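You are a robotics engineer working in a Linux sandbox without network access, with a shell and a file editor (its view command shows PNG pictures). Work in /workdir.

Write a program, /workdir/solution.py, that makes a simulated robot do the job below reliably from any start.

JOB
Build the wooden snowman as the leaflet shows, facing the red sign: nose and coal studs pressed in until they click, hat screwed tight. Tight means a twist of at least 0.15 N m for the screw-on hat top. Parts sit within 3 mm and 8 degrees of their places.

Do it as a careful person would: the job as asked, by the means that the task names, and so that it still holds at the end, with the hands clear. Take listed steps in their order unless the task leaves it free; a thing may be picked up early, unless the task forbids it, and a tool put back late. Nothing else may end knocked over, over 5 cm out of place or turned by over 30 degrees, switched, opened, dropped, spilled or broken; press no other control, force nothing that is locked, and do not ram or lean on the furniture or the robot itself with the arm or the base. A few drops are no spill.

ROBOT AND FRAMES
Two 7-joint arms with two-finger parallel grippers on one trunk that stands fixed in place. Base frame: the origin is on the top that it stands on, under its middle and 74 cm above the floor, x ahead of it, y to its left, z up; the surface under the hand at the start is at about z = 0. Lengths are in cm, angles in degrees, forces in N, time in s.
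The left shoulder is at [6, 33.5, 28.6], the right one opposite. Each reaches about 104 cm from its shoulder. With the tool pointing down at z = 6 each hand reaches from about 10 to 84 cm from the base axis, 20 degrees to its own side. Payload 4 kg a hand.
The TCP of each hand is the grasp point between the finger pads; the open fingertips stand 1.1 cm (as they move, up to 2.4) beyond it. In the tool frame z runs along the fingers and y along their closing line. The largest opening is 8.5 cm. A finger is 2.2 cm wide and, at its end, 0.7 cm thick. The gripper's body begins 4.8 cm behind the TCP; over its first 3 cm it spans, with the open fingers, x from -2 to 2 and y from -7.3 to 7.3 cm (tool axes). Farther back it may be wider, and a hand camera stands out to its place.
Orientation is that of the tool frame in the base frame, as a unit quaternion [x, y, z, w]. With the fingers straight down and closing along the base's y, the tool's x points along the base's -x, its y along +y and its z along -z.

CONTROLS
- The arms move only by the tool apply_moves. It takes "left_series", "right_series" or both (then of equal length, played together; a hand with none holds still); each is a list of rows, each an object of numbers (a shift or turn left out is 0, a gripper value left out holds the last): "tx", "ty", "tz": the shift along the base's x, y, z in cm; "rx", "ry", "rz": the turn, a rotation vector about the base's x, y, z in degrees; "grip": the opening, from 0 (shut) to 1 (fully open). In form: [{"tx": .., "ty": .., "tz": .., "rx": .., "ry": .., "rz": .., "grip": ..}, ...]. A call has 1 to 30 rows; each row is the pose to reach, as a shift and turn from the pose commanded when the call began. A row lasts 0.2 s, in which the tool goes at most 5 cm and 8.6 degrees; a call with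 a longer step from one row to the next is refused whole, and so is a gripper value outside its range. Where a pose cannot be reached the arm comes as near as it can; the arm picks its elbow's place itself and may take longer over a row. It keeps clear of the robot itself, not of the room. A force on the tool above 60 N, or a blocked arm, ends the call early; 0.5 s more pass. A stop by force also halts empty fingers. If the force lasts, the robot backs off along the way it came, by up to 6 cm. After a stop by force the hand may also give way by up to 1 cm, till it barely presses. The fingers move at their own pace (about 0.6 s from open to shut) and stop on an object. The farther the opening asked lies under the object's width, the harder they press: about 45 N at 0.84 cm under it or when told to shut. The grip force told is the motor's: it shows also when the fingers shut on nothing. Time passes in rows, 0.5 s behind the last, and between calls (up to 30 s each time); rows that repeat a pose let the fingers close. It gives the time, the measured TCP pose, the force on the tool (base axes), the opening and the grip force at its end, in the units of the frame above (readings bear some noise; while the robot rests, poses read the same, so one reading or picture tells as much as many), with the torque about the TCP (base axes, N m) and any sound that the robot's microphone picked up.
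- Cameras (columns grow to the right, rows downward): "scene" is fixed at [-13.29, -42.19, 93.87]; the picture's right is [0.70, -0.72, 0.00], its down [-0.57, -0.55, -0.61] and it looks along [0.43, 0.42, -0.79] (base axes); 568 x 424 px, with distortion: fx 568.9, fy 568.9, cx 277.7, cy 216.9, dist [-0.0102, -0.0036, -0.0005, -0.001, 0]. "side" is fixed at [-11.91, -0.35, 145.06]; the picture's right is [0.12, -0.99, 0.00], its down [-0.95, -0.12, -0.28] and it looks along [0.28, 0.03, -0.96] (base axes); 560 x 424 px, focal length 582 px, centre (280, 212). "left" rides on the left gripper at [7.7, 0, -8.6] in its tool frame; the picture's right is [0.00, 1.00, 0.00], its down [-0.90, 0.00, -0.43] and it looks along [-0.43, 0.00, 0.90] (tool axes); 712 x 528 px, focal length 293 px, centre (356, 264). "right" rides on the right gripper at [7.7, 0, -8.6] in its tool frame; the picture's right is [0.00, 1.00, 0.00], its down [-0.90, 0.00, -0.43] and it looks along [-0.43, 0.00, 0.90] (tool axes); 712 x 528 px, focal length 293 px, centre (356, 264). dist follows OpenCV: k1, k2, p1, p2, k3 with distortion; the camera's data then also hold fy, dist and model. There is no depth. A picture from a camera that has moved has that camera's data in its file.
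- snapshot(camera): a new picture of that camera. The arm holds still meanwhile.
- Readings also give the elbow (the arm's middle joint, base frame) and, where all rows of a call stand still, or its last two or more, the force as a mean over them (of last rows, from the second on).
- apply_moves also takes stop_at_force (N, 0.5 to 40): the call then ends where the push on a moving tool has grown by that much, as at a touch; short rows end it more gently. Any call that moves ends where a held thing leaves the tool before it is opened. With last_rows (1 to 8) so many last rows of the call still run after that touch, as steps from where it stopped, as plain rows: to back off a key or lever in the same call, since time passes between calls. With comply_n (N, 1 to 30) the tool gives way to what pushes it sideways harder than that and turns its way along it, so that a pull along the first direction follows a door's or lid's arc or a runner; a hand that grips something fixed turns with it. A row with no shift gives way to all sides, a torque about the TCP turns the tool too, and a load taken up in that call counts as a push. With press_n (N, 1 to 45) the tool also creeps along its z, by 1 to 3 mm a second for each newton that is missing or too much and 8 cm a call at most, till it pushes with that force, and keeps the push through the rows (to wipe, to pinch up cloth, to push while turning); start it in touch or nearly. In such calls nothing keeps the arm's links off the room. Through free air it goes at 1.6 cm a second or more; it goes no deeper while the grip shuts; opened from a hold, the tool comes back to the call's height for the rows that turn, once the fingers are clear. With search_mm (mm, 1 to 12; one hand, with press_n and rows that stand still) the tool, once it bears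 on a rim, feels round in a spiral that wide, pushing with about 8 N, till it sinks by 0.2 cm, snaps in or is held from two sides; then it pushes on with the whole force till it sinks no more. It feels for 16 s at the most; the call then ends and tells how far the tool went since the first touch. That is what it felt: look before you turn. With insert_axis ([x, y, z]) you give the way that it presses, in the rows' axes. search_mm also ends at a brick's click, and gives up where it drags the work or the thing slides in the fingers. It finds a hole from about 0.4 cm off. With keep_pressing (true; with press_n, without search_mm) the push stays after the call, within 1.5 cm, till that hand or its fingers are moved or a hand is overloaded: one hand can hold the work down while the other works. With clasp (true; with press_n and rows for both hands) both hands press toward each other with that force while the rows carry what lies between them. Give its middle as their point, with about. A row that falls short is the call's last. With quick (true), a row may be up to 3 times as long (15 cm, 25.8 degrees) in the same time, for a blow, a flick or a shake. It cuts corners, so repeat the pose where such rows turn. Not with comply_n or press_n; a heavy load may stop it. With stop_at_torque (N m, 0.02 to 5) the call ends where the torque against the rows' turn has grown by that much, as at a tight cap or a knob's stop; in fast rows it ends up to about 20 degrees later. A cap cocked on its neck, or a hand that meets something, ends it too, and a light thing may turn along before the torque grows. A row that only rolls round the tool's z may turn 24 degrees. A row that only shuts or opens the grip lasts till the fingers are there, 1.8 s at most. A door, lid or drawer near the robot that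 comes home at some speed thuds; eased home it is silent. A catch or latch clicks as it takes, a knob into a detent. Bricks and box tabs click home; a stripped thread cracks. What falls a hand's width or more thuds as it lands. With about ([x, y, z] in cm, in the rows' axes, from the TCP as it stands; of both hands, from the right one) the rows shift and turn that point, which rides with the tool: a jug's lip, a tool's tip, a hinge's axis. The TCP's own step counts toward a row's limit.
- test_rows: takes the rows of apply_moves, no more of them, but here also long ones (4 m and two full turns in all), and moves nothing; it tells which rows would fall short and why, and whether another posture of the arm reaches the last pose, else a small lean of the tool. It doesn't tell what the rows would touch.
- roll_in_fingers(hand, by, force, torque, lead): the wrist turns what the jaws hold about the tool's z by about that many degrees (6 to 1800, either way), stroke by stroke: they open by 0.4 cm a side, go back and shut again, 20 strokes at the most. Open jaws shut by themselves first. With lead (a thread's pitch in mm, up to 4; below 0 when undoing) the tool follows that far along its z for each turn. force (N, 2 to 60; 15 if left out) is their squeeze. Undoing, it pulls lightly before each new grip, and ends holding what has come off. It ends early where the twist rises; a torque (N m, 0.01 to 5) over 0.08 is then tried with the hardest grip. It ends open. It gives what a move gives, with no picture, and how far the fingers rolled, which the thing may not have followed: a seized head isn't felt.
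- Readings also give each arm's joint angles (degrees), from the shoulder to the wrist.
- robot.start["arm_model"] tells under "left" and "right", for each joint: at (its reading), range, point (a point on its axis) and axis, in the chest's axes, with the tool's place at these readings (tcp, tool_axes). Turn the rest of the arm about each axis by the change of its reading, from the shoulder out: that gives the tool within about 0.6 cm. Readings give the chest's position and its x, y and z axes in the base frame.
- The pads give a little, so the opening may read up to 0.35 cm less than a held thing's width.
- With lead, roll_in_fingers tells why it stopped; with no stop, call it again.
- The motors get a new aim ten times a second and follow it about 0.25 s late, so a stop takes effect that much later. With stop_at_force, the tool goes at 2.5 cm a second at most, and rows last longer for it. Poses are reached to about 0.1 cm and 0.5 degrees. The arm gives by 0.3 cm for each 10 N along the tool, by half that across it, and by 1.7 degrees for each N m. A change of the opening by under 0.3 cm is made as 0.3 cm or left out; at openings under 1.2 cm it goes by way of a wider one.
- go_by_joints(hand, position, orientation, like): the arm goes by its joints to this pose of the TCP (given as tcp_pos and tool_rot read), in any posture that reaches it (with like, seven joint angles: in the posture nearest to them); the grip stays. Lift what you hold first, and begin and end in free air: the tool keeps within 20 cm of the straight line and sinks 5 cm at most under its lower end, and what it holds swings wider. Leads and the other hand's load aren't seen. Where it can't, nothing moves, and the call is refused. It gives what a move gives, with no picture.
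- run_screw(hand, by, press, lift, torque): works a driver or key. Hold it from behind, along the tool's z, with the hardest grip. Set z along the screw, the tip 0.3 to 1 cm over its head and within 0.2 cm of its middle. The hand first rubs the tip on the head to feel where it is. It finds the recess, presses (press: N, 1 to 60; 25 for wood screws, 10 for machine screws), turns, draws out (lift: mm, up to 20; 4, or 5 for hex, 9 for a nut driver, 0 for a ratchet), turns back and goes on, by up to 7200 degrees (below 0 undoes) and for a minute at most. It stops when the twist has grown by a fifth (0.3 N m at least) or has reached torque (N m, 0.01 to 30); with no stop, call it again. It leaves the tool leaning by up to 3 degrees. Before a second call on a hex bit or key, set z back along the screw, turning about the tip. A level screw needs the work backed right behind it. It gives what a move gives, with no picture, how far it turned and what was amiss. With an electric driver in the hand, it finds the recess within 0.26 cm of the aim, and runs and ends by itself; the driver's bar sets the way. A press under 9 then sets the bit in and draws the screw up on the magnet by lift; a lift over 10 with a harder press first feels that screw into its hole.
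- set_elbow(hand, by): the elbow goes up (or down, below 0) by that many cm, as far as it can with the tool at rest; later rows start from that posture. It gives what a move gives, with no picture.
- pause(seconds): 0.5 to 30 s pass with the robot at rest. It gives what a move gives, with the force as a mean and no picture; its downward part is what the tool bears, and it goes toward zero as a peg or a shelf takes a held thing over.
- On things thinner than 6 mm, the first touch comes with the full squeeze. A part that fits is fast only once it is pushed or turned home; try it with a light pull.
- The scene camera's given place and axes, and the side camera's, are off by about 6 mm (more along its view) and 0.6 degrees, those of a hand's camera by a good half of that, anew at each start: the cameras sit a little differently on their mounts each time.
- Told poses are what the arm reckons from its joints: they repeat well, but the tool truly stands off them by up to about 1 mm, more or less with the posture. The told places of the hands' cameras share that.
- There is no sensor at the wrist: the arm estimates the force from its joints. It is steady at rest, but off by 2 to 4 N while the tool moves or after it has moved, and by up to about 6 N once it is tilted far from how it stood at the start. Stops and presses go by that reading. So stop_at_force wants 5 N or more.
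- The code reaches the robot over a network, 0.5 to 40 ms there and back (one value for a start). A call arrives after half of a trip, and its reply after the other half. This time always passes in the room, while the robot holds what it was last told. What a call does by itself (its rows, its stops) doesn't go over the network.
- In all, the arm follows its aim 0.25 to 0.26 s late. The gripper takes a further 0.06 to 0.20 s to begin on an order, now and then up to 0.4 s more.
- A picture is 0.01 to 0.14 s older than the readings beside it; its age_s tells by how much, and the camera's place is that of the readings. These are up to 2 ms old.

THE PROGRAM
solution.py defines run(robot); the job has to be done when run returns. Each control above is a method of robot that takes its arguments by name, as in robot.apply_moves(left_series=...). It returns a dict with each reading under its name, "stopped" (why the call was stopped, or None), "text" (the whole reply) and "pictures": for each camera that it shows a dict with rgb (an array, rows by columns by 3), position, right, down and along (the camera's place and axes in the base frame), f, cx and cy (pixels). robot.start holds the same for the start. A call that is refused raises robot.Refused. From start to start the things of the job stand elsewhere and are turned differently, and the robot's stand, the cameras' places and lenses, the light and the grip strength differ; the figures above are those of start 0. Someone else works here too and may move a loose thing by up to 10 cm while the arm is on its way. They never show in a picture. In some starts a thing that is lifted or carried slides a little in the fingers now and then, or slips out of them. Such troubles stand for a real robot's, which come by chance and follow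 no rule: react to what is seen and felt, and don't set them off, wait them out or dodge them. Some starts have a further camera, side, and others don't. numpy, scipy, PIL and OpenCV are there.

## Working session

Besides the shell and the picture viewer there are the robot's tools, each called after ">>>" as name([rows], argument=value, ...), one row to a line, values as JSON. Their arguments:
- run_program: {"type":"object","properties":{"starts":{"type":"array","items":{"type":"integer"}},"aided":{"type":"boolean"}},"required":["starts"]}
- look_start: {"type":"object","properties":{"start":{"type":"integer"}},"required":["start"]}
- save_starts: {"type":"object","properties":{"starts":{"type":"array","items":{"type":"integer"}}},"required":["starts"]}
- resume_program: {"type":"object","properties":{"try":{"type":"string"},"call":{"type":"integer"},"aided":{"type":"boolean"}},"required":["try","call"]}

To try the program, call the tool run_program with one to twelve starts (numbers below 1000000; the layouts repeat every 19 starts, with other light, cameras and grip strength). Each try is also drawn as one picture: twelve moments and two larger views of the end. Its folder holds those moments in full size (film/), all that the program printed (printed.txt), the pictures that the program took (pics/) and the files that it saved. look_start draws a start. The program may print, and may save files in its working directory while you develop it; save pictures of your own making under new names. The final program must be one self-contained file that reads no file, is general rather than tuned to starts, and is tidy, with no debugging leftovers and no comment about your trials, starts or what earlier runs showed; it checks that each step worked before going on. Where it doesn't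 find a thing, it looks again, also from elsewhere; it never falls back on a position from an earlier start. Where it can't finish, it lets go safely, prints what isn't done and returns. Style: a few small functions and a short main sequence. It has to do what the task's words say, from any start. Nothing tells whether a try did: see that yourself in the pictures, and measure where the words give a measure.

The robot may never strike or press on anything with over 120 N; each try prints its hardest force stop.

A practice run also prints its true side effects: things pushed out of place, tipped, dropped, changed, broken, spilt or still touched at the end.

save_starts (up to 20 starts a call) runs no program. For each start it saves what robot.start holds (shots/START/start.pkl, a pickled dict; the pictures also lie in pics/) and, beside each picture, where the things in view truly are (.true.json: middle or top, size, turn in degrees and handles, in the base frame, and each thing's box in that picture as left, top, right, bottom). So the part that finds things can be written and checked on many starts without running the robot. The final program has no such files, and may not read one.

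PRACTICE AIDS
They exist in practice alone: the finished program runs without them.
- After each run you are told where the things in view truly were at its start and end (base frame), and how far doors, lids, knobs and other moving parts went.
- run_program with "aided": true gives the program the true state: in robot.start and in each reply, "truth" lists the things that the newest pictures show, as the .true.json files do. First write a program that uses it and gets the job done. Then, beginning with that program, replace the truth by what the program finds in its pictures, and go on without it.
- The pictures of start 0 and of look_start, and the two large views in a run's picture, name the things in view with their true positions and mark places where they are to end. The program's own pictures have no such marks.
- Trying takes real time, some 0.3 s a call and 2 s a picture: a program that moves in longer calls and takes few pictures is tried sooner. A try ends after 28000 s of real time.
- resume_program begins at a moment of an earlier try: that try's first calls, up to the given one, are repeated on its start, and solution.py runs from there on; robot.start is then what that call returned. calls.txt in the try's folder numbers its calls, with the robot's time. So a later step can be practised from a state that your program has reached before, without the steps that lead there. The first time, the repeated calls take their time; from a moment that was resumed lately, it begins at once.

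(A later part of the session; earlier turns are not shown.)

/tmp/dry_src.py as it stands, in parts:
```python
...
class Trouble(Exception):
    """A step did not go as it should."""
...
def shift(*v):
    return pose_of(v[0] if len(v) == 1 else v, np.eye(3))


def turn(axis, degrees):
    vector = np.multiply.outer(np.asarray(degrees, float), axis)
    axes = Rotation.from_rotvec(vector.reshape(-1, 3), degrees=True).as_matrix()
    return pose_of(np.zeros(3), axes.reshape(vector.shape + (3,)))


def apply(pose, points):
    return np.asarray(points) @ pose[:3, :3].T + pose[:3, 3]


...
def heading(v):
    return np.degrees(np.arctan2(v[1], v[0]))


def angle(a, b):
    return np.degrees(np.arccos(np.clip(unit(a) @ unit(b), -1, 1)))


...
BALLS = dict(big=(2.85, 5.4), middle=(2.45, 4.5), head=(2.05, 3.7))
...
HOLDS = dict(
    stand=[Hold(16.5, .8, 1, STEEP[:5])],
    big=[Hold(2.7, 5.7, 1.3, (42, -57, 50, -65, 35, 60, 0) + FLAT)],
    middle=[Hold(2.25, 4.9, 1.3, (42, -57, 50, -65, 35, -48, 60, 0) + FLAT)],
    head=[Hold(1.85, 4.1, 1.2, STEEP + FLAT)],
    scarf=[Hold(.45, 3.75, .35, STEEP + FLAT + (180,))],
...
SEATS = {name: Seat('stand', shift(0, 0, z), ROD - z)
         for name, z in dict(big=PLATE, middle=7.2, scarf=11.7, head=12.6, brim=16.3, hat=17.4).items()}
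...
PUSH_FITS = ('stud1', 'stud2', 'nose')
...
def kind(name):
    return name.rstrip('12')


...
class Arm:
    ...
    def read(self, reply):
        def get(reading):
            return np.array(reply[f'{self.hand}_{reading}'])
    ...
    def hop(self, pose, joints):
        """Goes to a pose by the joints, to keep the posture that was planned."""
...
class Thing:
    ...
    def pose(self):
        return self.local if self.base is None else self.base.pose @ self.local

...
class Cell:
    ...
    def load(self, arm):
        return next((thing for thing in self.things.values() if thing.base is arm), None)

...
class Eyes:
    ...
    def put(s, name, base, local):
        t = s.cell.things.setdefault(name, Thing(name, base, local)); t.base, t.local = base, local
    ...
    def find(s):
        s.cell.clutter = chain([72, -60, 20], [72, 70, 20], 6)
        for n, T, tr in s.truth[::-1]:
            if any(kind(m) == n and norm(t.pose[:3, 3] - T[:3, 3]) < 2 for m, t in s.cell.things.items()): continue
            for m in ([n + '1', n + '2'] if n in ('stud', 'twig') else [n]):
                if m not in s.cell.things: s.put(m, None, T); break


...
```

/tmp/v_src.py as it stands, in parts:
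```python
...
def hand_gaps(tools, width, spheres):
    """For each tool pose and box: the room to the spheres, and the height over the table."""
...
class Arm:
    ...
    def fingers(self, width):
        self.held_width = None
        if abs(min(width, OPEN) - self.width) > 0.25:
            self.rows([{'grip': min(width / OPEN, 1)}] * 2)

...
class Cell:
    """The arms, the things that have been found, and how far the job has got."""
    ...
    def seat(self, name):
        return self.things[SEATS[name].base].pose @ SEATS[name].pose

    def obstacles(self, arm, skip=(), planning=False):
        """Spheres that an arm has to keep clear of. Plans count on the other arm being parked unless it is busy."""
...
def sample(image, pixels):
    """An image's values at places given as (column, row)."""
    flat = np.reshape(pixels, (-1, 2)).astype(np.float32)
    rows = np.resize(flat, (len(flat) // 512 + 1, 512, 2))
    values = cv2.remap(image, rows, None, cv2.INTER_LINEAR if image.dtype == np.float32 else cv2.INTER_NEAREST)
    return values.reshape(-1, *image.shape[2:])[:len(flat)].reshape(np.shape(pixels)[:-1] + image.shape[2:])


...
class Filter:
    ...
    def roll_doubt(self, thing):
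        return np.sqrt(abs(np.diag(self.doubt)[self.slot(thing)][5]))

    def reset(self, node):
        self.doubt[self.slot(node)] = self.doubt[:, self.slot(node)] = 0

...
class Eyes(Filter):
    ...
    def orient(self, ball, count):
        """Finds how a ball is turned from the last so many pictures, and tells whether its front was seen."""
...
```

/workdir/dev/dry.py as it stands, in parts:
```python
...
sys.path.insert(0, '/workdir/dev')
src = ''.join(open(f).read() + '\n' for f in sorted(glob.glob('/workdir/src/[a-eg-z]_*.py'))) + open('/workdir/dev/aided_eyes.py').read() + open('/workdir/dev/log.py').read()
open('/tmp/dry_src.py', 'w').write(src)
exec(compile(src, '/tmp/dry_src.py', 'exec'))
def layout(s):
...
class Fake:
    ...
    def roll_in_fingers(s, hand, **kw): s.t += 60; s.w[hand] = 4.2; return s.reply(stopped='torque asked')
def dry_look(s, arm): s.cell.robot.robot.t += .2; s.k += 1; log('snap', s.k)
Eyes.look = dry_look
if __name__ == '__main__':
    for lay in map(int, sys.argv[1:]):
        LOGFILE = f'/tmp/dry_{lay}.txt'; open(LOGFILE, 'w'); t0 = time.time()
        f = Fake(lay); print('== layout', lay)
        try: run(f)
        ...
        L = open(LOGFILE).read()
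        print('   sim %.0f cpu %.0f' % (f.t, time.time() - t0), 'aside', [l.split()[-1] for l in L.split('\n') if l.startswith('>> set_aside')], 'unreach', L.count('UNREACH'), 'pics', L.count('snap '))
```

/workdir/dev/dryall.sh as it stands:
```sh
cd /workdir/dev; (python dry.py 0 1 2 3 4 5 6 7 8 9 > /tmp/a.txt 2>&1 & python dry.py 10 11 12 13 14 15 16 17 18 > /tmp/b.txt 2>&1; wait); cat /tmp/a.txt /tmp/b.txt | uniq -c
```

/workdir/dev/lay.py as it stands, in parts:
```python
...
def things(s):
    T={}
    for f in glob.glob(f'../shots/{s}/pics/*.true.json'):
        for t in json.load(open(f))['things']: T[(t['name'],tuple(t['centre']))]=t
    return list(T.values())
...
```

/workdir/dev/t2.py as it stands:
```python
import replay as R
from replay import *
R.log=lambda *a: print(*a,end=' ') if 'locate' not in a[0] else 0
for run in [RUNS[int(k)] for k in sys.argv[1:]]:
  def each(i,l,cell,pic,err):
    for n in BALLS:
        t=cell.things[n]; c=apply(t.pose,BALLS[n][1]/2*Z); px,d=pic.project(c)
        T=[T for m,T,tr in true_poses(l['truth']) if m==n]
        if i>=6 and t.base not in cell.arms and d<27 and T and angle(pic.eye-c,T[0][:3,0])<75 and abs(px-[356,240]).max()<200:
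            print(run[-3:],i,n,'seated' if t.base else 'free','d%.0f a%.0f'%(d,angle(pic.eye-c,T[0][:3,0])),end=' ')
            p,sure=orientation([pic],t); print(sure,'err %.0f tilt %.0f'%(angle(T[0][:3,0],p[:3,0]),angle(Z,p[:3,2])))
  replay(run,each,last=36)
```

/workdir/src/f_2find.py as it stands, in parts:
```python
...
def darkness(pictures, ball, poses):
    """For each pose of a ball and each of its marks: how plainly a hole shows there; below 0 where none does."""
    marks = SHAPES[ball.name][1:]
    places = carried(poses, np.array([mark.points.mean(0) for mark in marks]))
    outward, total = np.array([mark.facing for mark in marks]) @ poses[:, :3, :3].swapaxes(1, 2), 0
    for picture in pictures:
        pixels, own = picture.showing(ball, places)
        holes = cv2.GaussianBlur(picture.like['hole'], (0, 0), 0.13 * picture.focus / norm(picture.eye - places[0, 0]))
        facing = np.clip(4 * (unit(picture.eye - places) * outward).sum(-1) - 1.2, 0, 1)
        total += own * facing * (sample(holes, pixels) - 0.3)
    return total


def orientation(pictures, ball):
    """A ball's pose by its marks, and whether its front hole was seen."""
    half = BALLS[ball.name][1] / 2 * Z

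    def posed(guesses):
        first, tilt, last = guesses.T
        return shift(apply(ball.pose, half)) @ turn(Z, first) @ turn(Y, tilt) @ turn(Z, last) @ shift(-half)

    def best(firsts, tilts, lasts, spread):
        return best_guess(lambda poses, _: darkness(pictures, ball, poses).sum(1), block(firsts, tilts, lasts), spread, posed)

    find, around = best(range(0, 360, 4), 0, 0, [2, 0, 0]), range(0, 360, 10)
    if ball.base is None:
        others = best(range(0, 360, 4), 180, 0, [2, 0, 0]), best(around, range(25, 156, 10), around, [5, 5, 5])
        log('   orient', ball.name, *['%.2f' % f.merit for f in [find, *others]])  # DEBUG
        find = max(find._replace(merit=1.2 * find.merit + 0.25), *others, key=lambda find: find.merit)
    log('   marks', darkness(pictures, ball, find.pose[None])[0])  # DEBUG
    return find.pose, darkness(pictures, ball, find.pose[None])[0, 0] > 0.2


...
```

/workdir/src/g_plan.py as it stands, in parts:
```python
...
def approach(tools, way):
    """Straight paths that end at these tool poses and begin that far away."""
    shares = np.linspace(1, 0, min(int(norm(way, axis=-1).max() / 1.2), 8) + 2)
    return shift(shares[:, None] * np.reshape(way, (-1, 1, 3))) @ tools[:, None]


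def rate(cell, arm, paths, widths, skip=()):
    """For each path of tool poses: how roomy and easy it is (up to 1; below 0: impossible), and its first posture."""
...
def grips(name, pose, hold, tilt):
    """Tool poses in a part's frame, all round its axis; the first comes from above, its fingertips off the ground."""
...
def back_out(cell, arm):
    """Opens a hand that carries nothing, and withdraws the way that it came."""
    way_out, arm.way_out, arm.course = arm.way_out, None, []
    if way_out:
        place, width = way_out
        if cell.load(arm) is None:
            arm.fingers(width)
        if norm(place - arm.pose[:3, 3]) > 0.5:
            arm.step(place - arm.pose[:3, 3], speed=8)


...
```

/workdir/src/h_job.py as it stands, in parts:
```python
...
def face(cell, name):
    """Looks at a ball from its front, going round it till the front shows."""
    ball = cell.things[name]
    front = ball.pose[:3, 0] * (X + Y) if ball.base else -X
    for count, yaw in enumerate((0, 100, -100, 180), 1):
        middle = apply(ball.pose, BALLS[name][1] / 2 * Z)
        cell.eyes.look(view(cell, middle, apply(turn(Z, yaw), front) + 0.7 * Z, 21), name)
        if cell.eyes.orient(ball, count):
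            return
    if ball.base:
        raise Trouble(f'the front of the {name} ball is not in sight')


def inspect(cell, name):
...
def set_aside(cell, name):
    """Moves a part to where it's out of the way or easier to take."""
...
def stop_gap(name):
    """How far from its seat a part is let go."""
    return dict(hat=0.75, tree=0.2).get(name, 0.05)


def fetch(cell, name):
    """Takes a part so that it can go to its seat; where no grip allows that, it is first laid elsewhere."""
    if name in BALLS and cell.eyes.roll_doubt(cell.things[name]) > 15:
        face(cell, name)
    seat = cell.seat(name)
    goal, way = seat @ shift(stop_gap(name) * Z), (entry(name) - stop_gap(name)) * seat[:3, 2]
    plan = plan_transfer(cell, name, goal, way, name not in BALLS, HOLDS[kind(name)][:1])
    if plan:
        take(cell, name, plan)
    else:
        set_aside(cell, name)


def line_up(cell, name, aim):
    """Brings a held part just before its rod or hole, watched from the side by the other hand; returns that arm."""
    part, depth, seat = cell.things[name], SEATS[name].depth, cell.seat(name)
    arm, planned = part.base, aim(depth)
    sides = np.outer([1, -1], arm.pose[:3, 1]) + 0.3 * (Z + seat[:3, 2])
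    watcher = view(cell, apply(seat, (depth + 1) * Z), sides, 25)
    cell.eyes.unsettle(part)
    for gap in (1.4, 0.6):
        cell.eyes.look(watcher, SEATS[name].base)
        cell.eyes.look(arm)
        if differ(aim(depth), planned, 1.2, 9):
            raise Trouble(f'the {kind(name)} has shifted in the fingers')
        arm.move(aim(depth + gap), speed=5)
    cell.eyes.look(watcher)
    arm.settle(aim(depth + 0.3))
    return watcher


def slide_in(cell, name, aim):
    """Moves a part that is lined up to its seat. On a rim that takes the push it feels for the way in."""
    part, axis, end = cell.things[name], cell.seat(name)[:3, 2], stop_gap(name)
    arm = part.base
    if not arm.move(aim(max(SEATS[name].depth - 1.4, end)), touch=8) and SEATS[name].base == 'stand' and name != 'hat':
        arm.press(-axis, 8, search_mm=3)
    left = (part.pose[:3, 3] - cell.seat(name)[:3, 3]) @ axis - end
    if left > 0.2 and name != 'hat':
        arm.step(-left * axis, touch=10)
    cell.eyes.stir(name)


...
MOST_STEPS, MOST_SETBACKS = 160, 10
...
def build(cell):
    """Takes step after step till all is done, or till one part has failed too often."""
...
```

View /workdir/dev/m.png

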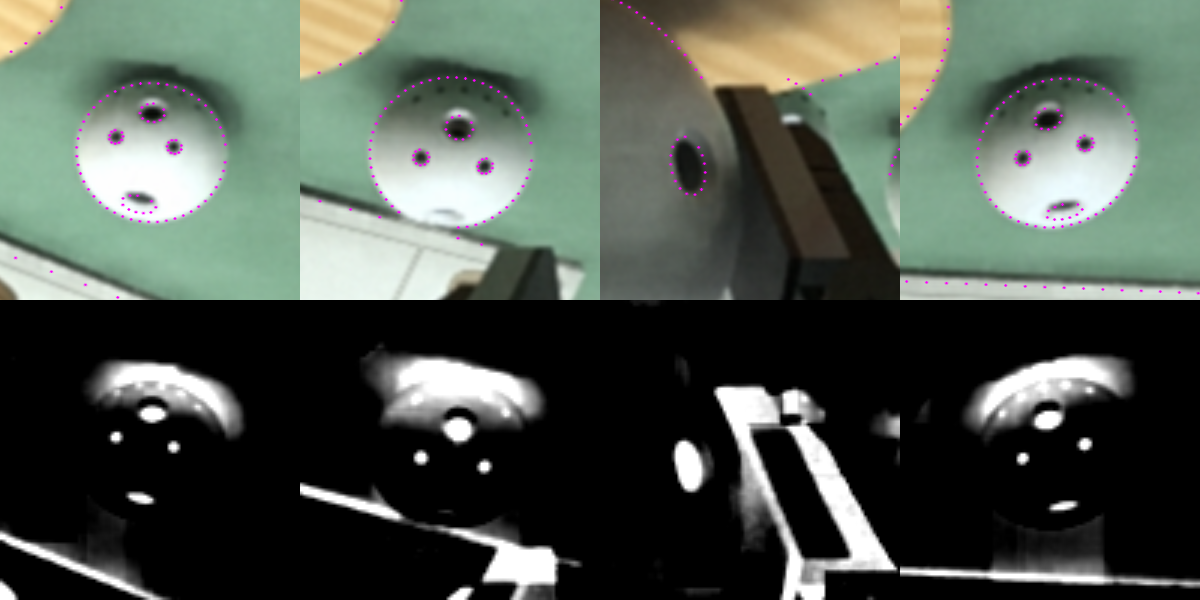

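```bash
cd /workdir/dev; export OMP_NUM_THREADS=1; python - <<'EOF'
def sub(f, old, new):
    s = open(f).read(); assert old in s, (f, old); open(f, 'w').write(s.replace(old, new, 1))
f='/workdir/src/f_2find.py'
sub(f,"""        holes = cv2.GaussianBlur(picture.like['hole'], (0, 0), 0.13 * picture.focus / norm(picture.eye - places[0, 0]))
""","""        scale = picture.focus / norm(picture.eye - places[0, 0])
        middle, around = (cv2.GaussianBlur(picture.like['hole'], (0, 0), cm * scale) for cm in (0.12, 0.45))
""")
sub(f,"(sample(holes, pixels) - 0.3)","(sample(middle - around, pixels) - 0.22)")
sub(f,"""    log('   marks', darkness(pictures, ball, find.pose[None])[0])  # DEBUG
    return find.pose, darkness(pictures, ball, find.pose[None])[0, 0] > 0.2
""","""    marks = darkness(pictures, ball, find.pose[None])[0]
    log('   marks', marks)  # DEBUG
    return find.pose, marks[0] > 0.15 and (ball.base is not None or marks[1:].sum() > 0.1)
""")
sub(f,"merit=1.2 * find.merit + 0.25","merit=1.2 * find.merit + 0.15")
f='/workdir/src/h_job.py'
sub(f,"""    if name in BALLS and cell.eyes.roll_doubt(cell.things[name]) > 15:
        face(cell, name)
""","""    if cell.eyes.roll_doubt(cell.things[name]) > 15 and name in BALLS and not face(cell, name):
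        return set_aside(cell, name)
""")
sub(f,"""        if cell.eyes.orient(ball, count):
            return
""","""        if cell.eyes.orient(ball, count):
            return True
""")
sub(f,"""        raise Trouble(f'the front of the {name} ball is not in sight')
""","""        raise Trouble(f'the front of the {name} ball is not in sight')
    return False
""")
sub(f,"apply(turn(Z, yaw), front) + 0.7 * Z, 21), name)","apply(turn(Z, yaw), front) + (0.6 if ball.base else 1.05) * Z, 21), name)")
sub(f,'going round it till the front shows."""','going round it till the front shows; tells whether it did."""')
EOF
sed -i "s/    for n in BALLS:/    for n in [b for b in BALLS if b in cell.things]:/" t2.py
(python t2.py 0 1 > /tmp/a.txt 2>&1 & python t2.py 2 3 > /tmp/b.txt 2>&1; wait); cat /tmp/a.txt /tmp/b.txt | grep -v seated | sed 's/   */ /g' | cut -c1-130 | awk 'NR%2==1 || /tilt [1-9]/'
cat > log.py <<'EOF'

# ================================================================ DEV ONLY
import pickle, time, os
np.set_printoptions(precision=2, suppress=True, linewidth=220)
NAMES = {'snowman stand': 'stand', 'big snowball': 'big', 'middle snowball': 'middle', 'snowman head': 'head', 'knitted scarf ring': 'scarf', 'top hat brim': 'brim', 'twig arm': 'twig', 'little fir tree': 'tree', 'toy broom': 'broom', 'screw-on hat top': 'hat', 'carrot nose': 'nose', 'coal stud': 'stud', 'peg board': 'board', 'snowman leaflet': 'leaflet'}
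MIDDLE = dict(stud=1, nose=1.8, twig=3.05, broom=4.4, tree=3.55, hat=1.2, brim=.55, scarf=.45, big=2.7, middle=2.25, head=1.85, stand=9.3, board=.9)
def true_poses(truth):
    P = []
    for t in truth:
        n = NAMES.get(t['name'])
        if not n: continue
        c = np.array(t['centre'], float); a = t['yaw']
        if n in ('stand', 'big', 'middle', 'head'): T = shift(c[0], c[1], t['foot_top_z'][0]) @ turn(Z, a - 90)
        elif n == 'stud': T = shift(c) @ turn(Z, a + 180) @ turn(Y, 180 - t['tilt']) @ shift(0, 0, -1)
        elif n == 'nose': T = shift(c) @ turn(Z, a) @ turn(Y, t['tilt']) @ shift(0, 0, -1.8)
        elif n == 'leaflet': T = shift(c[0], c[1], 0) @ turn(Z, a) @ shift(0, -9.65, 0)
        else: T = shift(c[0], c[1], t['foot_top_z'][0]) @ turn(Z, a)
        P.append((n, T, t))
    return P
LOGFILE = 'log.txt'
def log(*a):
    open(LOGFILE, 'a').write(' '.join(str(x) for x in a) + '\n')
class Spy:
    def __init__(s, robot):
        s.robot, s.n, s.start, s.Refused, s.last = robot, 0, robot.start, robot.Refused, robot.start
    def __getattr__(s, name):
        def call(**kw):
            s.n += 1
            try: r = getattr(s.robot, name)(**kw)
            except s.Refused as e:
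                log(f'[{s.n}] {name} REFUSED {e}'); raise
            s.last = r
            if name == 'snapshot': return r
            h = kw.get('hand') or ('left' if 'left_series' in kw else 'right'); g = lambda k: np.array(r[h + '_' + k])
            opt = {k: v for k, v in kw.items() if k in ('stop_at_force', 'press_n', 'search_mm', 'by', 'stop_at_torque')}
            if 'like' in kw: opt = 'dq %d' % abs(g('joint angles') - kw['like']).max()
            ex = {k: v for k, v in r.items() if not k.startswith(('left_', 'right_', 'chest', 'left joints', 'right joints', 'stopped', 'stops so')) and k not in ('text', 'truth', 'pictures', 't')}
            log(f"[{s.n}] {r['t']:.0f}s", name[:5], h[0], g('tcp_pos'), 'F', g('contact_force'), 'w', g('gripper_width'), g('joint angles').round().astype(int), opt or '', ex or '', (r['stopped'] or '')[:90], 'REACH' if 'out of reach' in r['text'] else '')
            return r
        return call
def traced(f):
    def g(cell, *a, **k):
        log('>>', f.__name__, *[x for x in a if isinstance(x, str)])
        try: return f(cell, *a, **k)
        except Trouble as e:
            if not hasattr(e, 'told'): log('!!', f.__name__, e)
            e.told = 1; raise
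    g.__name__ = f.__name__
    return g
for _n in 'survey search face inspect take put_down set_aside set_up fetch insert straighten click_in hold_stand screw_tight clear_away nudge'.split():
    if _n in globals(): globals()[_n] = traced(globals()[_n])
_plan_transfer = plan_transfer
def plan_transfer(cell, name, goal, way, any_roll, holds):
    t = time.process_time(); p = _plan_transfer(cell, name, goal, way, any_roll, holds)
    log('   plan', name, goal[:3, 3], None if p is None else (p[0].arm.hand, round(float(p[0].value), 2), 'h', p[2].height, 'tilt %.0f' % angle(-p[1][:3, 2], Z), 'cam', 'low' if p[1][2, 0] < 0 else 'high'), '%.1fs' % (time.process_time() - t))
    return p
_reach = reach
def reach(cell, way, width, purpose):
    if way: log('   way', purpose, way.arm.hand, round(float(way.value), 2), 'z', way.path[-1][:3, 2], 'x', way.path[-1][:3, 0])
    return _reach(cell, way, width, purpose)
def state_of(cell):
    key = lambda b: getattr(b, 'hand', None) or getattr(b, 'name', None)
    return dict(things={n: (key(t.base), t.local) for n, t in cell.things.items()}, handled={n: key(t.base) for n, t in cell.eyes.kit.items()}, doubt=cell.eyes.doubt.astype(np.float32), clutter=cell.clutter, site=cell.site, fastened=set(cell.fastened),
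                arms={a.hand: dict(local=a.local, bias=a.bias, held_width=a.held_width, way_out=a.way_out, course=a.course, attempts=a.attempts) for a in cell.arms}, lenses={l.name: dict(local=l.local, table=l.table, joints=l.joints) for l in cell.eyes.lenses.values()})
def restore(cell, s):
    bases = {**{a.hand: a for a in cell.arms}, **cell.eyes.kit, None: None}; cell.things.clear()
    for n, b in s['handled'].items(): cell.eyes.kit[n].base = bases[b]
    for n, (b, local) in s['things'].items():
        t = cell.things[n] = cell.eyes.kit[n]; t.base, t.local = bases[b], local
    cell.eyes.doubt, cell.clutter, cell.site, cell.fastened = s['doubt'].astype(float), s['clutter'], s['site'], set(s['fastened'])
    for a in cell.arms: a.__dict__.update(s['arms'][a.hand]); cell.eyes.lenses[a].__dict__.update(s['lenses'][a.hand])
def errors(cell, truth):
    E = {}
    for m, t in cell.things.items():
        C = [(apply(t.pose, MIDDLE[n] * Z) - tr['centre'], T, tr) for n, T, tr in true_poses(truth) if n == kind(m) and n in MIDDLE]
        if C:
            d, T, tr = min(C, key=lambda c: norm(c[0]))
            if norm(d) < 2.5 or kind(m) not in ('stud', 'twig') or len(C) > 1:
                E[m] = d, (heading(t.pose[:, 0]) - heading(T[:, 0]) + 180) % 360 - 180 if m in ('stand', *BALLS) else angle(t.pose[:3, 2], Z) - (180 - tr['tilt'] if kind(m) == 'stud' else tr['tilt'])
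    return E
_look = Eyes.look
def spied_look(s, arm, *expected):
    cell = s.cell; before = state_of(cell); s.k = getattr(s, 'k', 0) + 1
    log(f'[{cell.robot.n + 1}] look {s.k}', arm.hand, *expected[:2])
    try: _look(s, arm, *expected)
    finally:
        r = dict(cell.robot.last)
        if 'pictures' in r and arm.hand in r['pictures']:
            r['pictures'] = {arm.hand: {k: v for k, v in r['pictures'][arm.hand].items() if k != 'rgb'}}
            pickle.dump(dict(before=before, reply=r, hand=arm.hand, expected=expected, call=cell.robot.n), open('look_%03d.pkl' % s.k, 'wb'))
        if 'truth' in r:
            E = errors(cell, r['truth']); ref = E.get('stand', [0 * Z])[0]; out = []
            for m, (d, a) in E.items():
                t = cell.things[m]; d = d - ref * (t.base is not None)
                if t.base in cell.arms or m in expected[:2] or norm(d) > .3 or abs(a) > 4 and s.roll_doubt(t) < 15: out.append(f"{m}{'*' * (t.base in cell.arms)}{d}{a:.0f}")
            if out: log('     err', *out)
Eyes.look = spied_look
_run = run
def run(robot):
    t, w = time.process_time(), time.time()
    try: _run(Spy(robot))
    finally: log('cpu', time.process_time() - t, 'real', time.time() - w)
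EOF
cat > build.sh <<'EOF'
#!/bin/bash
# build.sh dev|final
cd /workdir
python - "$1" <<'PY'
import glob,sys
s='\n\n'.join(open(f).read().strip('\n')+'\n' for f in sorted(glob.glob('src/[a-z]_*.py')))
if sys.argv[1]=='dev': s+=open('dev/log.py').read()
else: s=''.join(l for l in s.splitlines(True) if '# DEBUG' not in l)
compile(s,'solution.py','exec'); open('solution.py','w').write(s); print(len(s.splitlines()),'lines')
PY
EOF
chmod +x build.sh
python - <<'EOF'
s=open('dry.py').read()
s=s.replace("glob.glob('/workdir/src/[a-eg-z]_*.py'))) + open('/workdir/dev/aided_eyes.py').read() + open","glob.glob('/workdir/src/[a-z]_*.py'))) + open")
s=s.replace("open('/tmp/dry_src.py', 'w').write(src)\nexec(compile(src, '/tmp/dry_src.py', 'exec'))","SRC = f'/tmp/dry_src{os.getpid()}.py'; open(SRC, 'w').write(src)\nexec(compile(src, SRC, 'exec'))")
s=s.replace("""def dry_look(s, arm): s.cell.robot.robot.t += .2; s.k += 1; log('snap', s.k)
Eyes.look = dry_look
""","""def dry_look(s, arm, *expected):
    s.cell.robot.robot.t += .2; log('snap '); s.doubt = s.doubt * 0 + np.diag(np.diag(s.doubt) * (np.diag(s.doubt) > 225))
def dry_find(s, count):
    for n, T, tr in true_poses(s.cell.robot.robot.truth):
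        for m in ([n + '1', n + '2'] if n in ('stud', 'twig') else [n]):
            if m not in s.cell.things: s.put(m, None, T, False); break
def dry_orient(s, ball, count): s.reset(ball); return True
def clutter(cell, pictures): return np.array([[62, 50, 4, 6], [*apply(cell.things['leaflet'].pose, 18 * Y) + 1000 * X + 30 * Z, 1000]])
Eyes.look, Eyes.find, Eyes.orient = dry_look, dry_find, dry_orient
def hops(L):
    import re
    return max([float(m) for m in re.findall(r'LOADED (\\S+)', L)] + [0])
_drive = drive
def drive(cell, arm, pose, joints):
    t = time.process_time(); n = cell.robot.n; top = 0; hop = arm.hop
    def spy(p, q):
        nonlocal top; top = max(top, p[2, 3]); hop(p, q)
    arm.hop = spy
    try: _drive(cell, arm, pose, joints)
    finally: del arm.hop
    if cell.load(arm): log('LOADED %.0f' % top, cell.load(arm).name, cell.robot.n - n, '%.1fs' % (time.process_time() - t))
""")
s=s.replace("'pics', L.count('snap '))","'pics', L.count('snap '), 'high', [l.split()[2] + l.split()[1] for l in L.split('\\n') if l.startswith('LOADED') and float(l.split()[1]) > 28])")
open('dry.py','w').write(s)
EOF
timeout 500 python dry.py 0
```

```text
106 10 big free d20 a73 orient big 0.33 0.38 0.44 marks [0. 0.33 0. ] False err 178 tilt 0
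106 27 head free d20 a47 orient head 0.98 0.47 0.56 marks [0.21 0.25 0. 0.25 0.26] True err 0 tilt 0
105 15 big free d21 a53 orient big 0.37 0.37 0.47 marks [0.19 0.18 0. ] True err 2 tilt 0
105 16 big free d19 a50 orient big 0.43 0.43 0.47 marks [0.43 0. 0. ] False err 1 tilt 0
105 19 head free d22 a34 orient head 0.00 0.00 0.29 marks [0. 0. 0. 0.29 0. ] False err 28 tilt 166
105 21 middle free d21 a58 orient middle 0.47 0.43 0.44 marks [ 0.02 0.41 0. 0.07 -0.03] False err 1 tilt 0
105 30 head free d25 a72 orient head 0.60 0.37 0.27 marks [0. 0.38 0. 0.21 0.01] False err 1 tilt 0
102 7 middle free d21 a60 orient middle 0.75 0.33 0.78 marks [0. 0.33 0. 0. 0.42] False err 0 tilt 0
102 13 big free d18 a28 orient big 0.47 0.47 0.51 marks [0.47 0. 0. ] False err 1 tilt 0
102 15 head free d23 a50 orient head 1.50 0.57 0.82 marks [0.28 0.28 0. 0.46 0.48] True err 1 tilt 0
102 17 head free d22 a32 orient head 1.05 0.12 0.65 marks [ 0.33 -0.05 0. 0.33 0.44] True err 1 tilt 0
102 18 head free d14 a69 orient head 1.10 0.33 0.50 marks [0. 0.33 0. 0.28 0.48] False err 0 tilt 0
102 19 head free d12 a41 orient head 1.32 0.49 0.85 marks [0.43 0.05 0. 0.39 0.45] True err 0 tilt 0
102 21 head free d24 a48 orient head 1.38 0.56 0.80 marks [0.32 0.23 0. 0.4 0.43] True err 1 tilt 0
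102 23 head free d24 a40 orient head 1.20 0.38 0.70 marks [0.32 0.09 0. 0.36 0.43] True err 0 tilt 0
102 29 head free d20 a34 orient head 1.01 0.24 0.58 marks [0.36 0.03 0. 0.27 0.36] True err 0 tilt 0
rt0 14 big free d21 a50 orient big 0.59 0.59 0.63 marks [0.25 0.34 0. ] True err 0 tilt 0
rt0 31 head free d21 a46 orient head 0.93 0.50 0.56 marks [0.25 0.25 0. 0.19 0.23] True err 1 tilt 0
== layout 0
not done: stud1, stud2, nose, broom, tree, twig1, twig2
   sim 4212 cpu 149 aside ['big', 'hat', 'nose', 'stand', 'stud1', 'stud1', 'stud1', 'stud1', 'stud1', 'stud1', 'stud1', 'stud1', 'stud1', 'stud1', 'stud1', 'stud1', 'stud1', 'stud1', 'stud1', 'stud1', 'stud1', 'stud1', 'stud1', 'stud1', 'stud1', 'stud1', 'stud1', 'stud1', 'stud1', 'stud1', 'stud1', 'stud1', 'stud1', 'stud1', 'stud1', 'stud1', 'stud1', 'stud1', 'stud1', 'stud1', 'stud1', 'stud1', 'stud1', 'stud1', 'stud1', 'stud1', 'stud1', 'stud1', 'stud1', 'stud1', 'stud1', 'stud1', 'stud1', 'stud1', 'stud1', 'stud1', 'stud1', 'stud1', 'stud1', 'stud1', 'stud1', 'stud1', 'stud1', 'stud1', 'stud1', 'stud1', 'stud1', 'stud1', 'stud1', 'stud1', 'stud1', 'stud1', 'stud1', 'stud1', 'stud1', 'stud1', 'stud1', 'stud1', 'stud1', 'stud1', 'stud1', 'stud1', 'stud1', 'stud1', 'stud1', 'stud1', 'stud1', 'stud1', 'stud1', 'stud1', 'stud1', 'stud1', 'stud1', 'stud1', 'stud1', 'stud1', 'stud1', 'stud1', 'stud1', 'stud1', 'stud1', 'stud1', 'stud1', 'stud1', 'stud1', 'stud1', 'stud1', 'stud1', 'stud1', 'stud1', 'stud1', 'stud1', 'stud1', 'stud1', 'stud1', 'stud1', 'stud1', 'stud1', 'stud1', 'stud1', 'stud1', 'stud1', 'stud1', 'stud1', 'stud1', 'stud1', 'stud1', 'stud1', 'stud1', 'stud1', 'stud1', 'stud1', 'stud1', 'stud1', 'stud1', 'stud1', 'stud1', 'stud1', 'stud1', 'stud1', 'stud1', 'stud1', 'stud1', 'stud1', 'stud1'] unreach 0 pics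 348 high []
```

```bash
cd /workdir/dev; export OMP_NUM_THREADS=1; sed -i 's/(0.6 if ball.base else 1.05)/(0.55 if ball.base else 0.85)/' ../src/h_job.py; sed -i 's/marks\[0\] > 0.15 and (ball.base is not None or marks\[1:\].sum() > 0.1)/marks[0] > 0.12 and (ball.base is not None or marks[1:].sum() > 0.05)/' ../src/f_2find.py; awk '/>> fetch stud1/,0' /tmp/dry_0.txt | grep -v go_by | head -30 | cut -c1-160; grep -n 'LOADED\|^!!' /tmp/dry_0.txt | head -20
```

```text
>> fetch stud1
   plan stud1 [31.03 13.    4.5 ] None 0.1s
>> set_aside stud1
   plan stud1 [20.31 -4.11  0.75] ('left', 0.79, 'h', 2.3, 'tilt 90', 'cam', 'high') 0.1s
>> take stud1
   way to the stud left 0.79 z [-0. -0. -1.] x [ 0.05 -1.    0.  ]
[363] 666s apply l [26.22 13.   29.45] F [0 0 0] w 2.8 [ 95  -7   0 134  50  68  59]    
snap 
[366] 670s apply l [36.67 -5.2   9.59] F [0 0 0] w 2.8 [51 38  0 95  0 47 36]    
[367] 673s apply l [36.67 -5.2   2.59] F [0 0 0] w 2.8 [51 45  0 97  0 38 36] {'stop_at_force': 12}   
[368] 674s apply l [36.67 -5.2   2.59] F [0 0 0] w 2.8 [51 45  0 97  0 38 36]    
[369] 675s apply l [36.67 -5.2   2.59] F [0 0 0] w 1.4 [51 45  0 97  0 38 36]    
[370] 677s apply l [36.67 -5.2   6.09] F [0 0 0] w 1.4 [51 41  0 96  0 43 36]    
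>> put_down stud1
   way to put the stud down left 0.96 z [-0.  0. -1.] x [-0.64 -0.76  0.  ]
LOADED 10 stud1 6 0.2s
[377] 685s apply l [19.   -3.    2.64] F [0 0 0] w 1.4 [ 70  37   0 119   0  24  60] {'stop_at_force': 7}   
[378] 686s apply l [19.   -3.    2.64] F [0 0 0] w 2.2 [ 70  37   0 119   0  24  60]    
[379] 687s apply l [19.   -3.    6.14] F [0 0 0] w 2.2 [ 70  32   0 117   0  30  60]    
   way to look there left 0.96 z [ 0.25  0.07 -0.97] x [-0.93 -0.25 -0.26]
snap 
>> fetch stud1
   plan stud1 [31.03 13.    4.5 ] None 0.1s
>> set_aside stud1
   plan stud1 [18.42 -0.77  0.75] ('left', 0.95, 'h', 2.3, 'tilt 90', 'cam', 'high') 0.0s
>> take stud1
   way to the stud left 0.95 z [-0.  0. -1.] x [-0.64 -0.76  0.  ]
[382] 691s apply l [19.   -3.   10.59] F [0 0 0] w 2.8 [ 70  27   0 115   0  38  60]    
snap 
[383] 692s apply l [19.   -3.    9.59] F [0 0 0] w 2.8 [ 70  28   0 116   0  36  60]    
60:LOADED 11 big 7 0.2s
100:LOADED 14 hat 6 0.1s
130:LOADED 13 nose 6 0.4s
162:LOADED 23 stand 9 1.8s
205:LOADED 26 big 16 0.2s
264:LOADED 26 middle 10 0.1s
322:LOADED 23 scarf 6 0.0s
376:LOADED 24 head 6 0.1s
421:LOADED 25 brim 7 0.3s
466:LOADED 25 hat 7 0.1s
563:LOADED 10 stud1 6 0.2s
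591:LOADED 6 stud1 5 0.0s
623:LOADED 6 stud1 7 0.0s
652:LOADED 6 stud1 4 0.0s
676:LOADED 6 stud1 1 0.0s
701:LOADED 6 stud1 2 0.0s
729:LOADED 6 stud1 3 0.0s
762:LOADED 6 stud1 6 0.0s
791:LOADED 6 stud1 6 0.0s
824:LOADED 6 stud1 6 0.0s
```

```bash
cd /workdir/dev; export OMP_NUM_THREADS=1; cat > t4.py <<'EOF'
from dry import *
import dry
dry.LOGFILE='/tmp/x.txt'
f=Fake(0); cell=Cell(Spy(f)); cell.eyes.find(1); cell.clutter=clutter(cell,[])
cell.eyes.put('stand',None,shift(33,13,0)@turn(Z,180))
for n in ON_ROD: cell.eyes.put(n,cell.things['stand'],SEATS[n].pose)
cell.eyes.put('stud1',None,shift(20,-20,.7)@turn(Y,90))
hold=HOLDS['stud'][0]
for gap in (.05,.25):
  for tilt in hold.tilts:
    around=grips('stud1',cell.things['stud1'].pose,hold,tilt); seat=cell.seat('stud1')
    tools=seat@shift(gap*Z)@around
    for arm in cell.arms:
        print(gap,tilt,arm.hand,rate(cell,arm,approach(tools,3*seat[:3,2]),(1.4,2.2),['stud1'])[0].max())
    room,h=hand_gaps(tools,2.2,cell.obstacles(cell.arms[0],['stud1'],True)); i=np.argmax(np.minimum(room,h).min(1)); print(room[i],h[i].min())
EOF
python t4.py; awk '/>> insert hat/,/>> fetch stud1/' /tmp/dry_0.txt | grep -v go_by | cut -c1-140 | tail -42
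```

```text
0.05 -90 left -1.0
0.05 -90 right -1.0
[0.49 0.49 0.51 0.86 0.4  0.12 0.56 0.53 1.65 3.   3.   3.   3.   3.   3.  ] 2.2260620819183705
0.05 90 left -1.0
0.05 90 right -1.0
[0.49 0.49 0.86 0.51 0.12 0.4  0.53 0.56 1.65 3.   3.   3.   3.   3.   3.  ] 2.2260620819183687
0.25 -90 left 0.6450216641827948
0.25 -90 right 0.4401725846796853
[0.67 0.67 0.51 1.04 0.4  0.32 0.56 0.69 1.78 3.   3.   3.   3.   3.   3.  ] 2.2260620819183705
0.25 90 left 0.6270216641827949
0.25 90 right 0.44130142372232634
[0.67 0.67 1.04 0.51 0.32 0.4  0.69 0.56 1.78 3.   3.   3.   3.   3.   3.  ] 2.2260620819183687
>> insert hat
   way to the place of the hat left 0.99 z [-0.  0. -1.] x [ 0.1  -0.99 -0.  ]
LOADED 25 hat 7 0.1s
   way to look there right 0.18 z [ 0.61  0.35 -0.71] x [-0.61 -0.35 -0.71]
snap 
snap 
[315] 484s apply l [33.   13.   22.99] F [0 0 0] w 2.8 [ 37   9   0 112   0  59  47]    
snap 
snap 
[316] 485s apply l [33.   13.   22.19] F [0 0 0] w 2.8 [ 37  10   0 113   0  57  47]    
snap 
[317] 486s apply l [33.   13.   21.89] F [0 0 0] w 2.8 [ 37  10   0 113   0  57  47]    
[318] 487s apply l [33.   13.   21.14] F [0 0 0] w 2.8 [ 37  11   0 114   0  55  47] {'stop_at_force': 8}   
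snap 
   offset [0.   0.   0.75] 0.0
>> hold_stand
   way to hold the stand right 0.81 z [ 0.    0.74 -0.67] x [0.   0.67 0.74]
[319] 488s apply r [24.96  8.36 33.32] F [0 0 0] w 0.0 [ 90   4   0 115  54  49  87]    
[326] 498s apply r [35.7   6.51  4.65] F [0 0 0] w 0.0 [ 29  48   0 127  65 -46  -6] {'stop_at_force': 8}   
[327] 499s apply r [35.7   6.51  4.65] F [0 0 0] w 0.0 [ 29  48   0 127  65 -46  -6] {'press_n': 20}   
[328] 559s roll_ l [33.   13.   21.14] F [0 0 0] w 4.2 [ 37  11   0 114   0  55  47] {'by': 360}  torque asked 
[329] 560s apply l [33.   13.   21.14] F [0 0 0] w 3.5999999999999996 [ 37  11   0 114   0  55  47]    
[330] 561s apply l [33.   13.   23.79] F [0 0 0] w 3.5999999999999996 [ 37   9   0 111   0  61  47]    
[331] 563s apply r [35.7   3.53  7.33] F [0 0 0] w 0.0 [ 24  43   0 130  72 -45  -9]    
>> screw_tight hat
   way to the hat left 1.02 z [ 0.  0. -1.] x [-0.31 -0.95 -0.  ]
[340] 575s apply l [33.   13.   26.14] F [0 0 0] w 4.199999999999999 [ 37   7   0 108   0  65  71]    
>> hold_stand
   way to hold the stand right 0.71 z [-0.37  0.64 -0.67] x [-0.33  0.58  0.74]
[347] 586s apply r [36.61  6.75  4.65] F [0 0 0] w 0.0 [ 25  53   0 103 -66  54 150] {'stop_at_force': 8}   
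[348] 587s apply r [36.61  6.75  4.65] F [0 0 0] w 0.0 [ 25  53   0 103 -66  54 150] {'press_n': 20}   
snap 
[349] 588s apply l [33.   13.   25.14] F [0 0 0] w 4.199999999999999 [ 37   8   0 109   0  63  71]    
[350] 590s apply l [33.   13.   21.14] F [0 0 0] w 4.199999999999999 [ 37  11   0 114   0  55  71] {'stop_at_force': 12}   
[351] 591s apply l [33.   13.   21.14] F [0 0 0] w 4.199999999999999 [ 37  11   0 114   0  55  71]    
[352] 651s roll_ l [33.   13.   21.14] F [0 0 0] w 4.2 [ 37  11   0 114   0  55  71] {'by': 900}  torque asked 
[353] 652s apply l [33.   13.   26.14] F [0 0 0] w 4.2 [ 37   7   0 108   0  65  71]    
[354] 654s apply r [38.09  4.18  7.33] F [0 0 0] w 0.0 [ 22  50   0 102 -61  57 147]    
   way to look there left 0.8 z [ 0.71  0.   -0.71] x [-0.71  0.   -0.71]
snap 
>> fetch stud1
```

```bash
cd /workdir/dev; export OMP_NUM_THREADS=1; cat > sub.py <<'EOF'
def sub(f, old, new):
    f = '/workdir/src/' + f if '/' not in f else f
    s = open(f).read(); assert old in s, (f, old); open(f, 'w').write(s.replace(old, new, 1))
EOF
python - <<'EOF'
from sub import sub
sub('h_job.py',"    return dict(hat=0.75, tree=0.2).get(name, 0.05)","    return 0.25 if name in PUSH_FITS else dict(hat=0.75, tree=0.2).get(name, 0.05)")
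sub('h_job.py','"""How far from its seat a part is let go."""','"""How far from its seat a part\'s straight way in ends."""')
sub('h_job.py',"""    part, axis, end = cell.things[name], cell.seat(name)[:3, 2], stop_gap(name)
    arm = part.base
""","""    part, axis = cell.things[name], cell.seat(name)[:3, 2]
    arm, end = part.base, 0.05 if name in PUSH_FITS else stop_gap(name)
""")
sub('h_job.py',"0.3 * (Z + seat[:3, 2])","0.22 * (Z + seat[:3, 2])")
sub('g_plan.py',"""        if cell.load(arm) is None:
            arm.fingers(width)
        if norm""","""        if cell.load(arm) is None:
            arm.fingers(max(width, arm.width))
        if norm""")
sub('/workdir/dev/dry.py',"        f = Fake(lay); print('== layout', lay)","        f = Fake(lay); print('== layout', lay); MOST_STEPS = 60; MOST_SETBACKS = 4")
sub('/workdir/dev/dry.py',"[l.split()[-1] for l in L.split('\\n') if l.startswith('>> set_aside')]","dict(Counter(l.split()[-1] for l in L.split('\\n') if l.startswith('>> set_aside')))")
EOF
timeout 570 bash dryall.sh
```

```text
      1 == layout 0
      1 the snowman is built
      1    sim 1168 cpu 63 aside {'big': 1, 'hat': 1, 'nose': 1, 'stand': 1} unreach 0 pics 131 high ['nose29', 'broom33', 'tree39']
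      1 == layout 1
      4 nose: the nose cannot be gripped
      1 not done: nose, broom, tree, twig1, twig2
      1    sim 686 cpu 23 aside {'stand': 1, 'nose': 4} unreach 0 pics 80 high []
      1 == layout 2
      3 broom: there is no free way for the right arm
      1 broom: there is no way to put the broom down
      1 not done: broom, tree, twig1, twig2
      1    sim 836 cpu 47 aside {'stand': 1, 'nose': 1} unreach 0 pics 94 high ['head31']
      1 == layout 3
      3 stud2: there is no free way for the left arm
      1 the snowman is built
      1    sim 1017 cpu 52 aside {'head': 1, 'stand': 1} unreach 0 pics 127 high []
      1 == layout 4
      3 broom: there is no free way for the right arm
      1 broom: there is no way to put the broom down
      1 not done: broom, tree, twig1, twig2
      1    sim 867 cpu 51 aside {'stud1': 1, 'stand': 1} unreach 0 pics 94 high ['broom36']
      1 == layout 5
      4 hat: there is no free way for the left arm
      1 there is no free way for the left arm
      1 not done: hat, stud1, stud2, nose, broom, tree, twig1, twig2
      1    sim 490 cpu 42 aside {'tree': 1, 'stand': 1} unreach 0 pics 60 high []
      1 == layout 6
      1 the snowman is built
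      1    sim 1075 cpu 50 aside {'tree': 1, 'stud1': 1, 'stud2': 1, 'stand': 1} unreach 0 pics 131 high []
      1 == layout 7
      3 broom: there is no free way for the right arm
      1 the snowman is built
      1    sim 1137 cpu 75 aside {'scarf': 1, 'tree': 1, 'stand': 1} unreach 0 pics 131 high ['broom31']
      1 == layout 8
      1 broom: there is no free way for the right arm
      1 the snowman is built
      1    sim 1107 cpu 63 aside {'head': 1, 'stand': 1, 'stud1': 1, 'stud2': 1} unreach 0 pics 131 high ['broom29']
      1 == layout 9
      1 the snowman is built
      1    sim 962 cpu 46 aside {'stand': 1} unreach 0 pics 125 high ['tree52']
      1 == layout 10
      1 broom: there is no free way for the right arm
      3 tree: there is no free way for the left arm
      1 twig1: there is no free way for the right arm
      1 the snowman is built
      1    sim 1012 cpu 78 aside {'stand': 1} unreach 0 pics 127 high ['nose31', 'twig232']
      1 == layout 11
      1 the snowman is built
      1    sim 1068 cpu 46 aside {'brim': 1, 'stand': 1} unreach 0 pics 127 high []
      1 == layout 12
      4 hat: there is no free way for the left arm
      1 there is no free way for the left arm
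      1 not done: hat, stud1, stud2, nose, broom, tree, twig1, twig2
      1    sim 490 cpu 41 aside {'big': 1, 'stand': 1} unreach 0 pics 60 high []
      1 == layout 13
      3 broom: there is no free way for the right arm
      1 broom: there is no way to put the broom down
      3 there is no way to put the broom down
      1 not done: broom, tree, twig1, twig2
      1    sim 932 cpu 50 aside {'big': 1, 'stand': 1} unreach 0 pics 94 high []
      1 == layout 14
      4 stud1: the stud cannot be gripped
      1 not done: stud1, stud2, nose, broom, tree, twig1, twig2
      1    sim 657 cpu 25 aside {'big': 1, 'head': 1, 'stand': 1, 'stud1': 4} unreach 0 pics 64 high []
      1 == layout 15
      1 stud1: there is no free way for the left arm
      1 twig1: there is no free way for the left arm
      1 the snowman is built
      1    sim 957 cpu 57 aside {'stand': 1} unreach 0 pics 125 high []
      1 == layout 16
      2 brim: there is no free way for the left arm
      4 stud1: the stud cannot be gripped
      1 not done: stud1, stud2, nose, broom, tree, twig1, twig2
      1    sim 597 cpu 40 aside {'stand': 1, 'stud1': 4} unreach 0 pics 64 high []
      1 == layout 17
      4 tree: there is no free way for the left arm
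      1 not done: tree, twig1, twig2
      1    sim 940 cpu 66 aside {'tree': 1, 'stand': 1} unreach 0 pics 104 high []
      1 == layout 18
      3 stud1: there is no free way for the left arm
      4 stud2: the stud cannot be gripped
      1 not done: stud2, nose, broom, tree, twig1, twig2
      1    sim 598 cpu 45 aside {'stand': 1, 'stud2': 4} unreach 0 pics 70 high []
```

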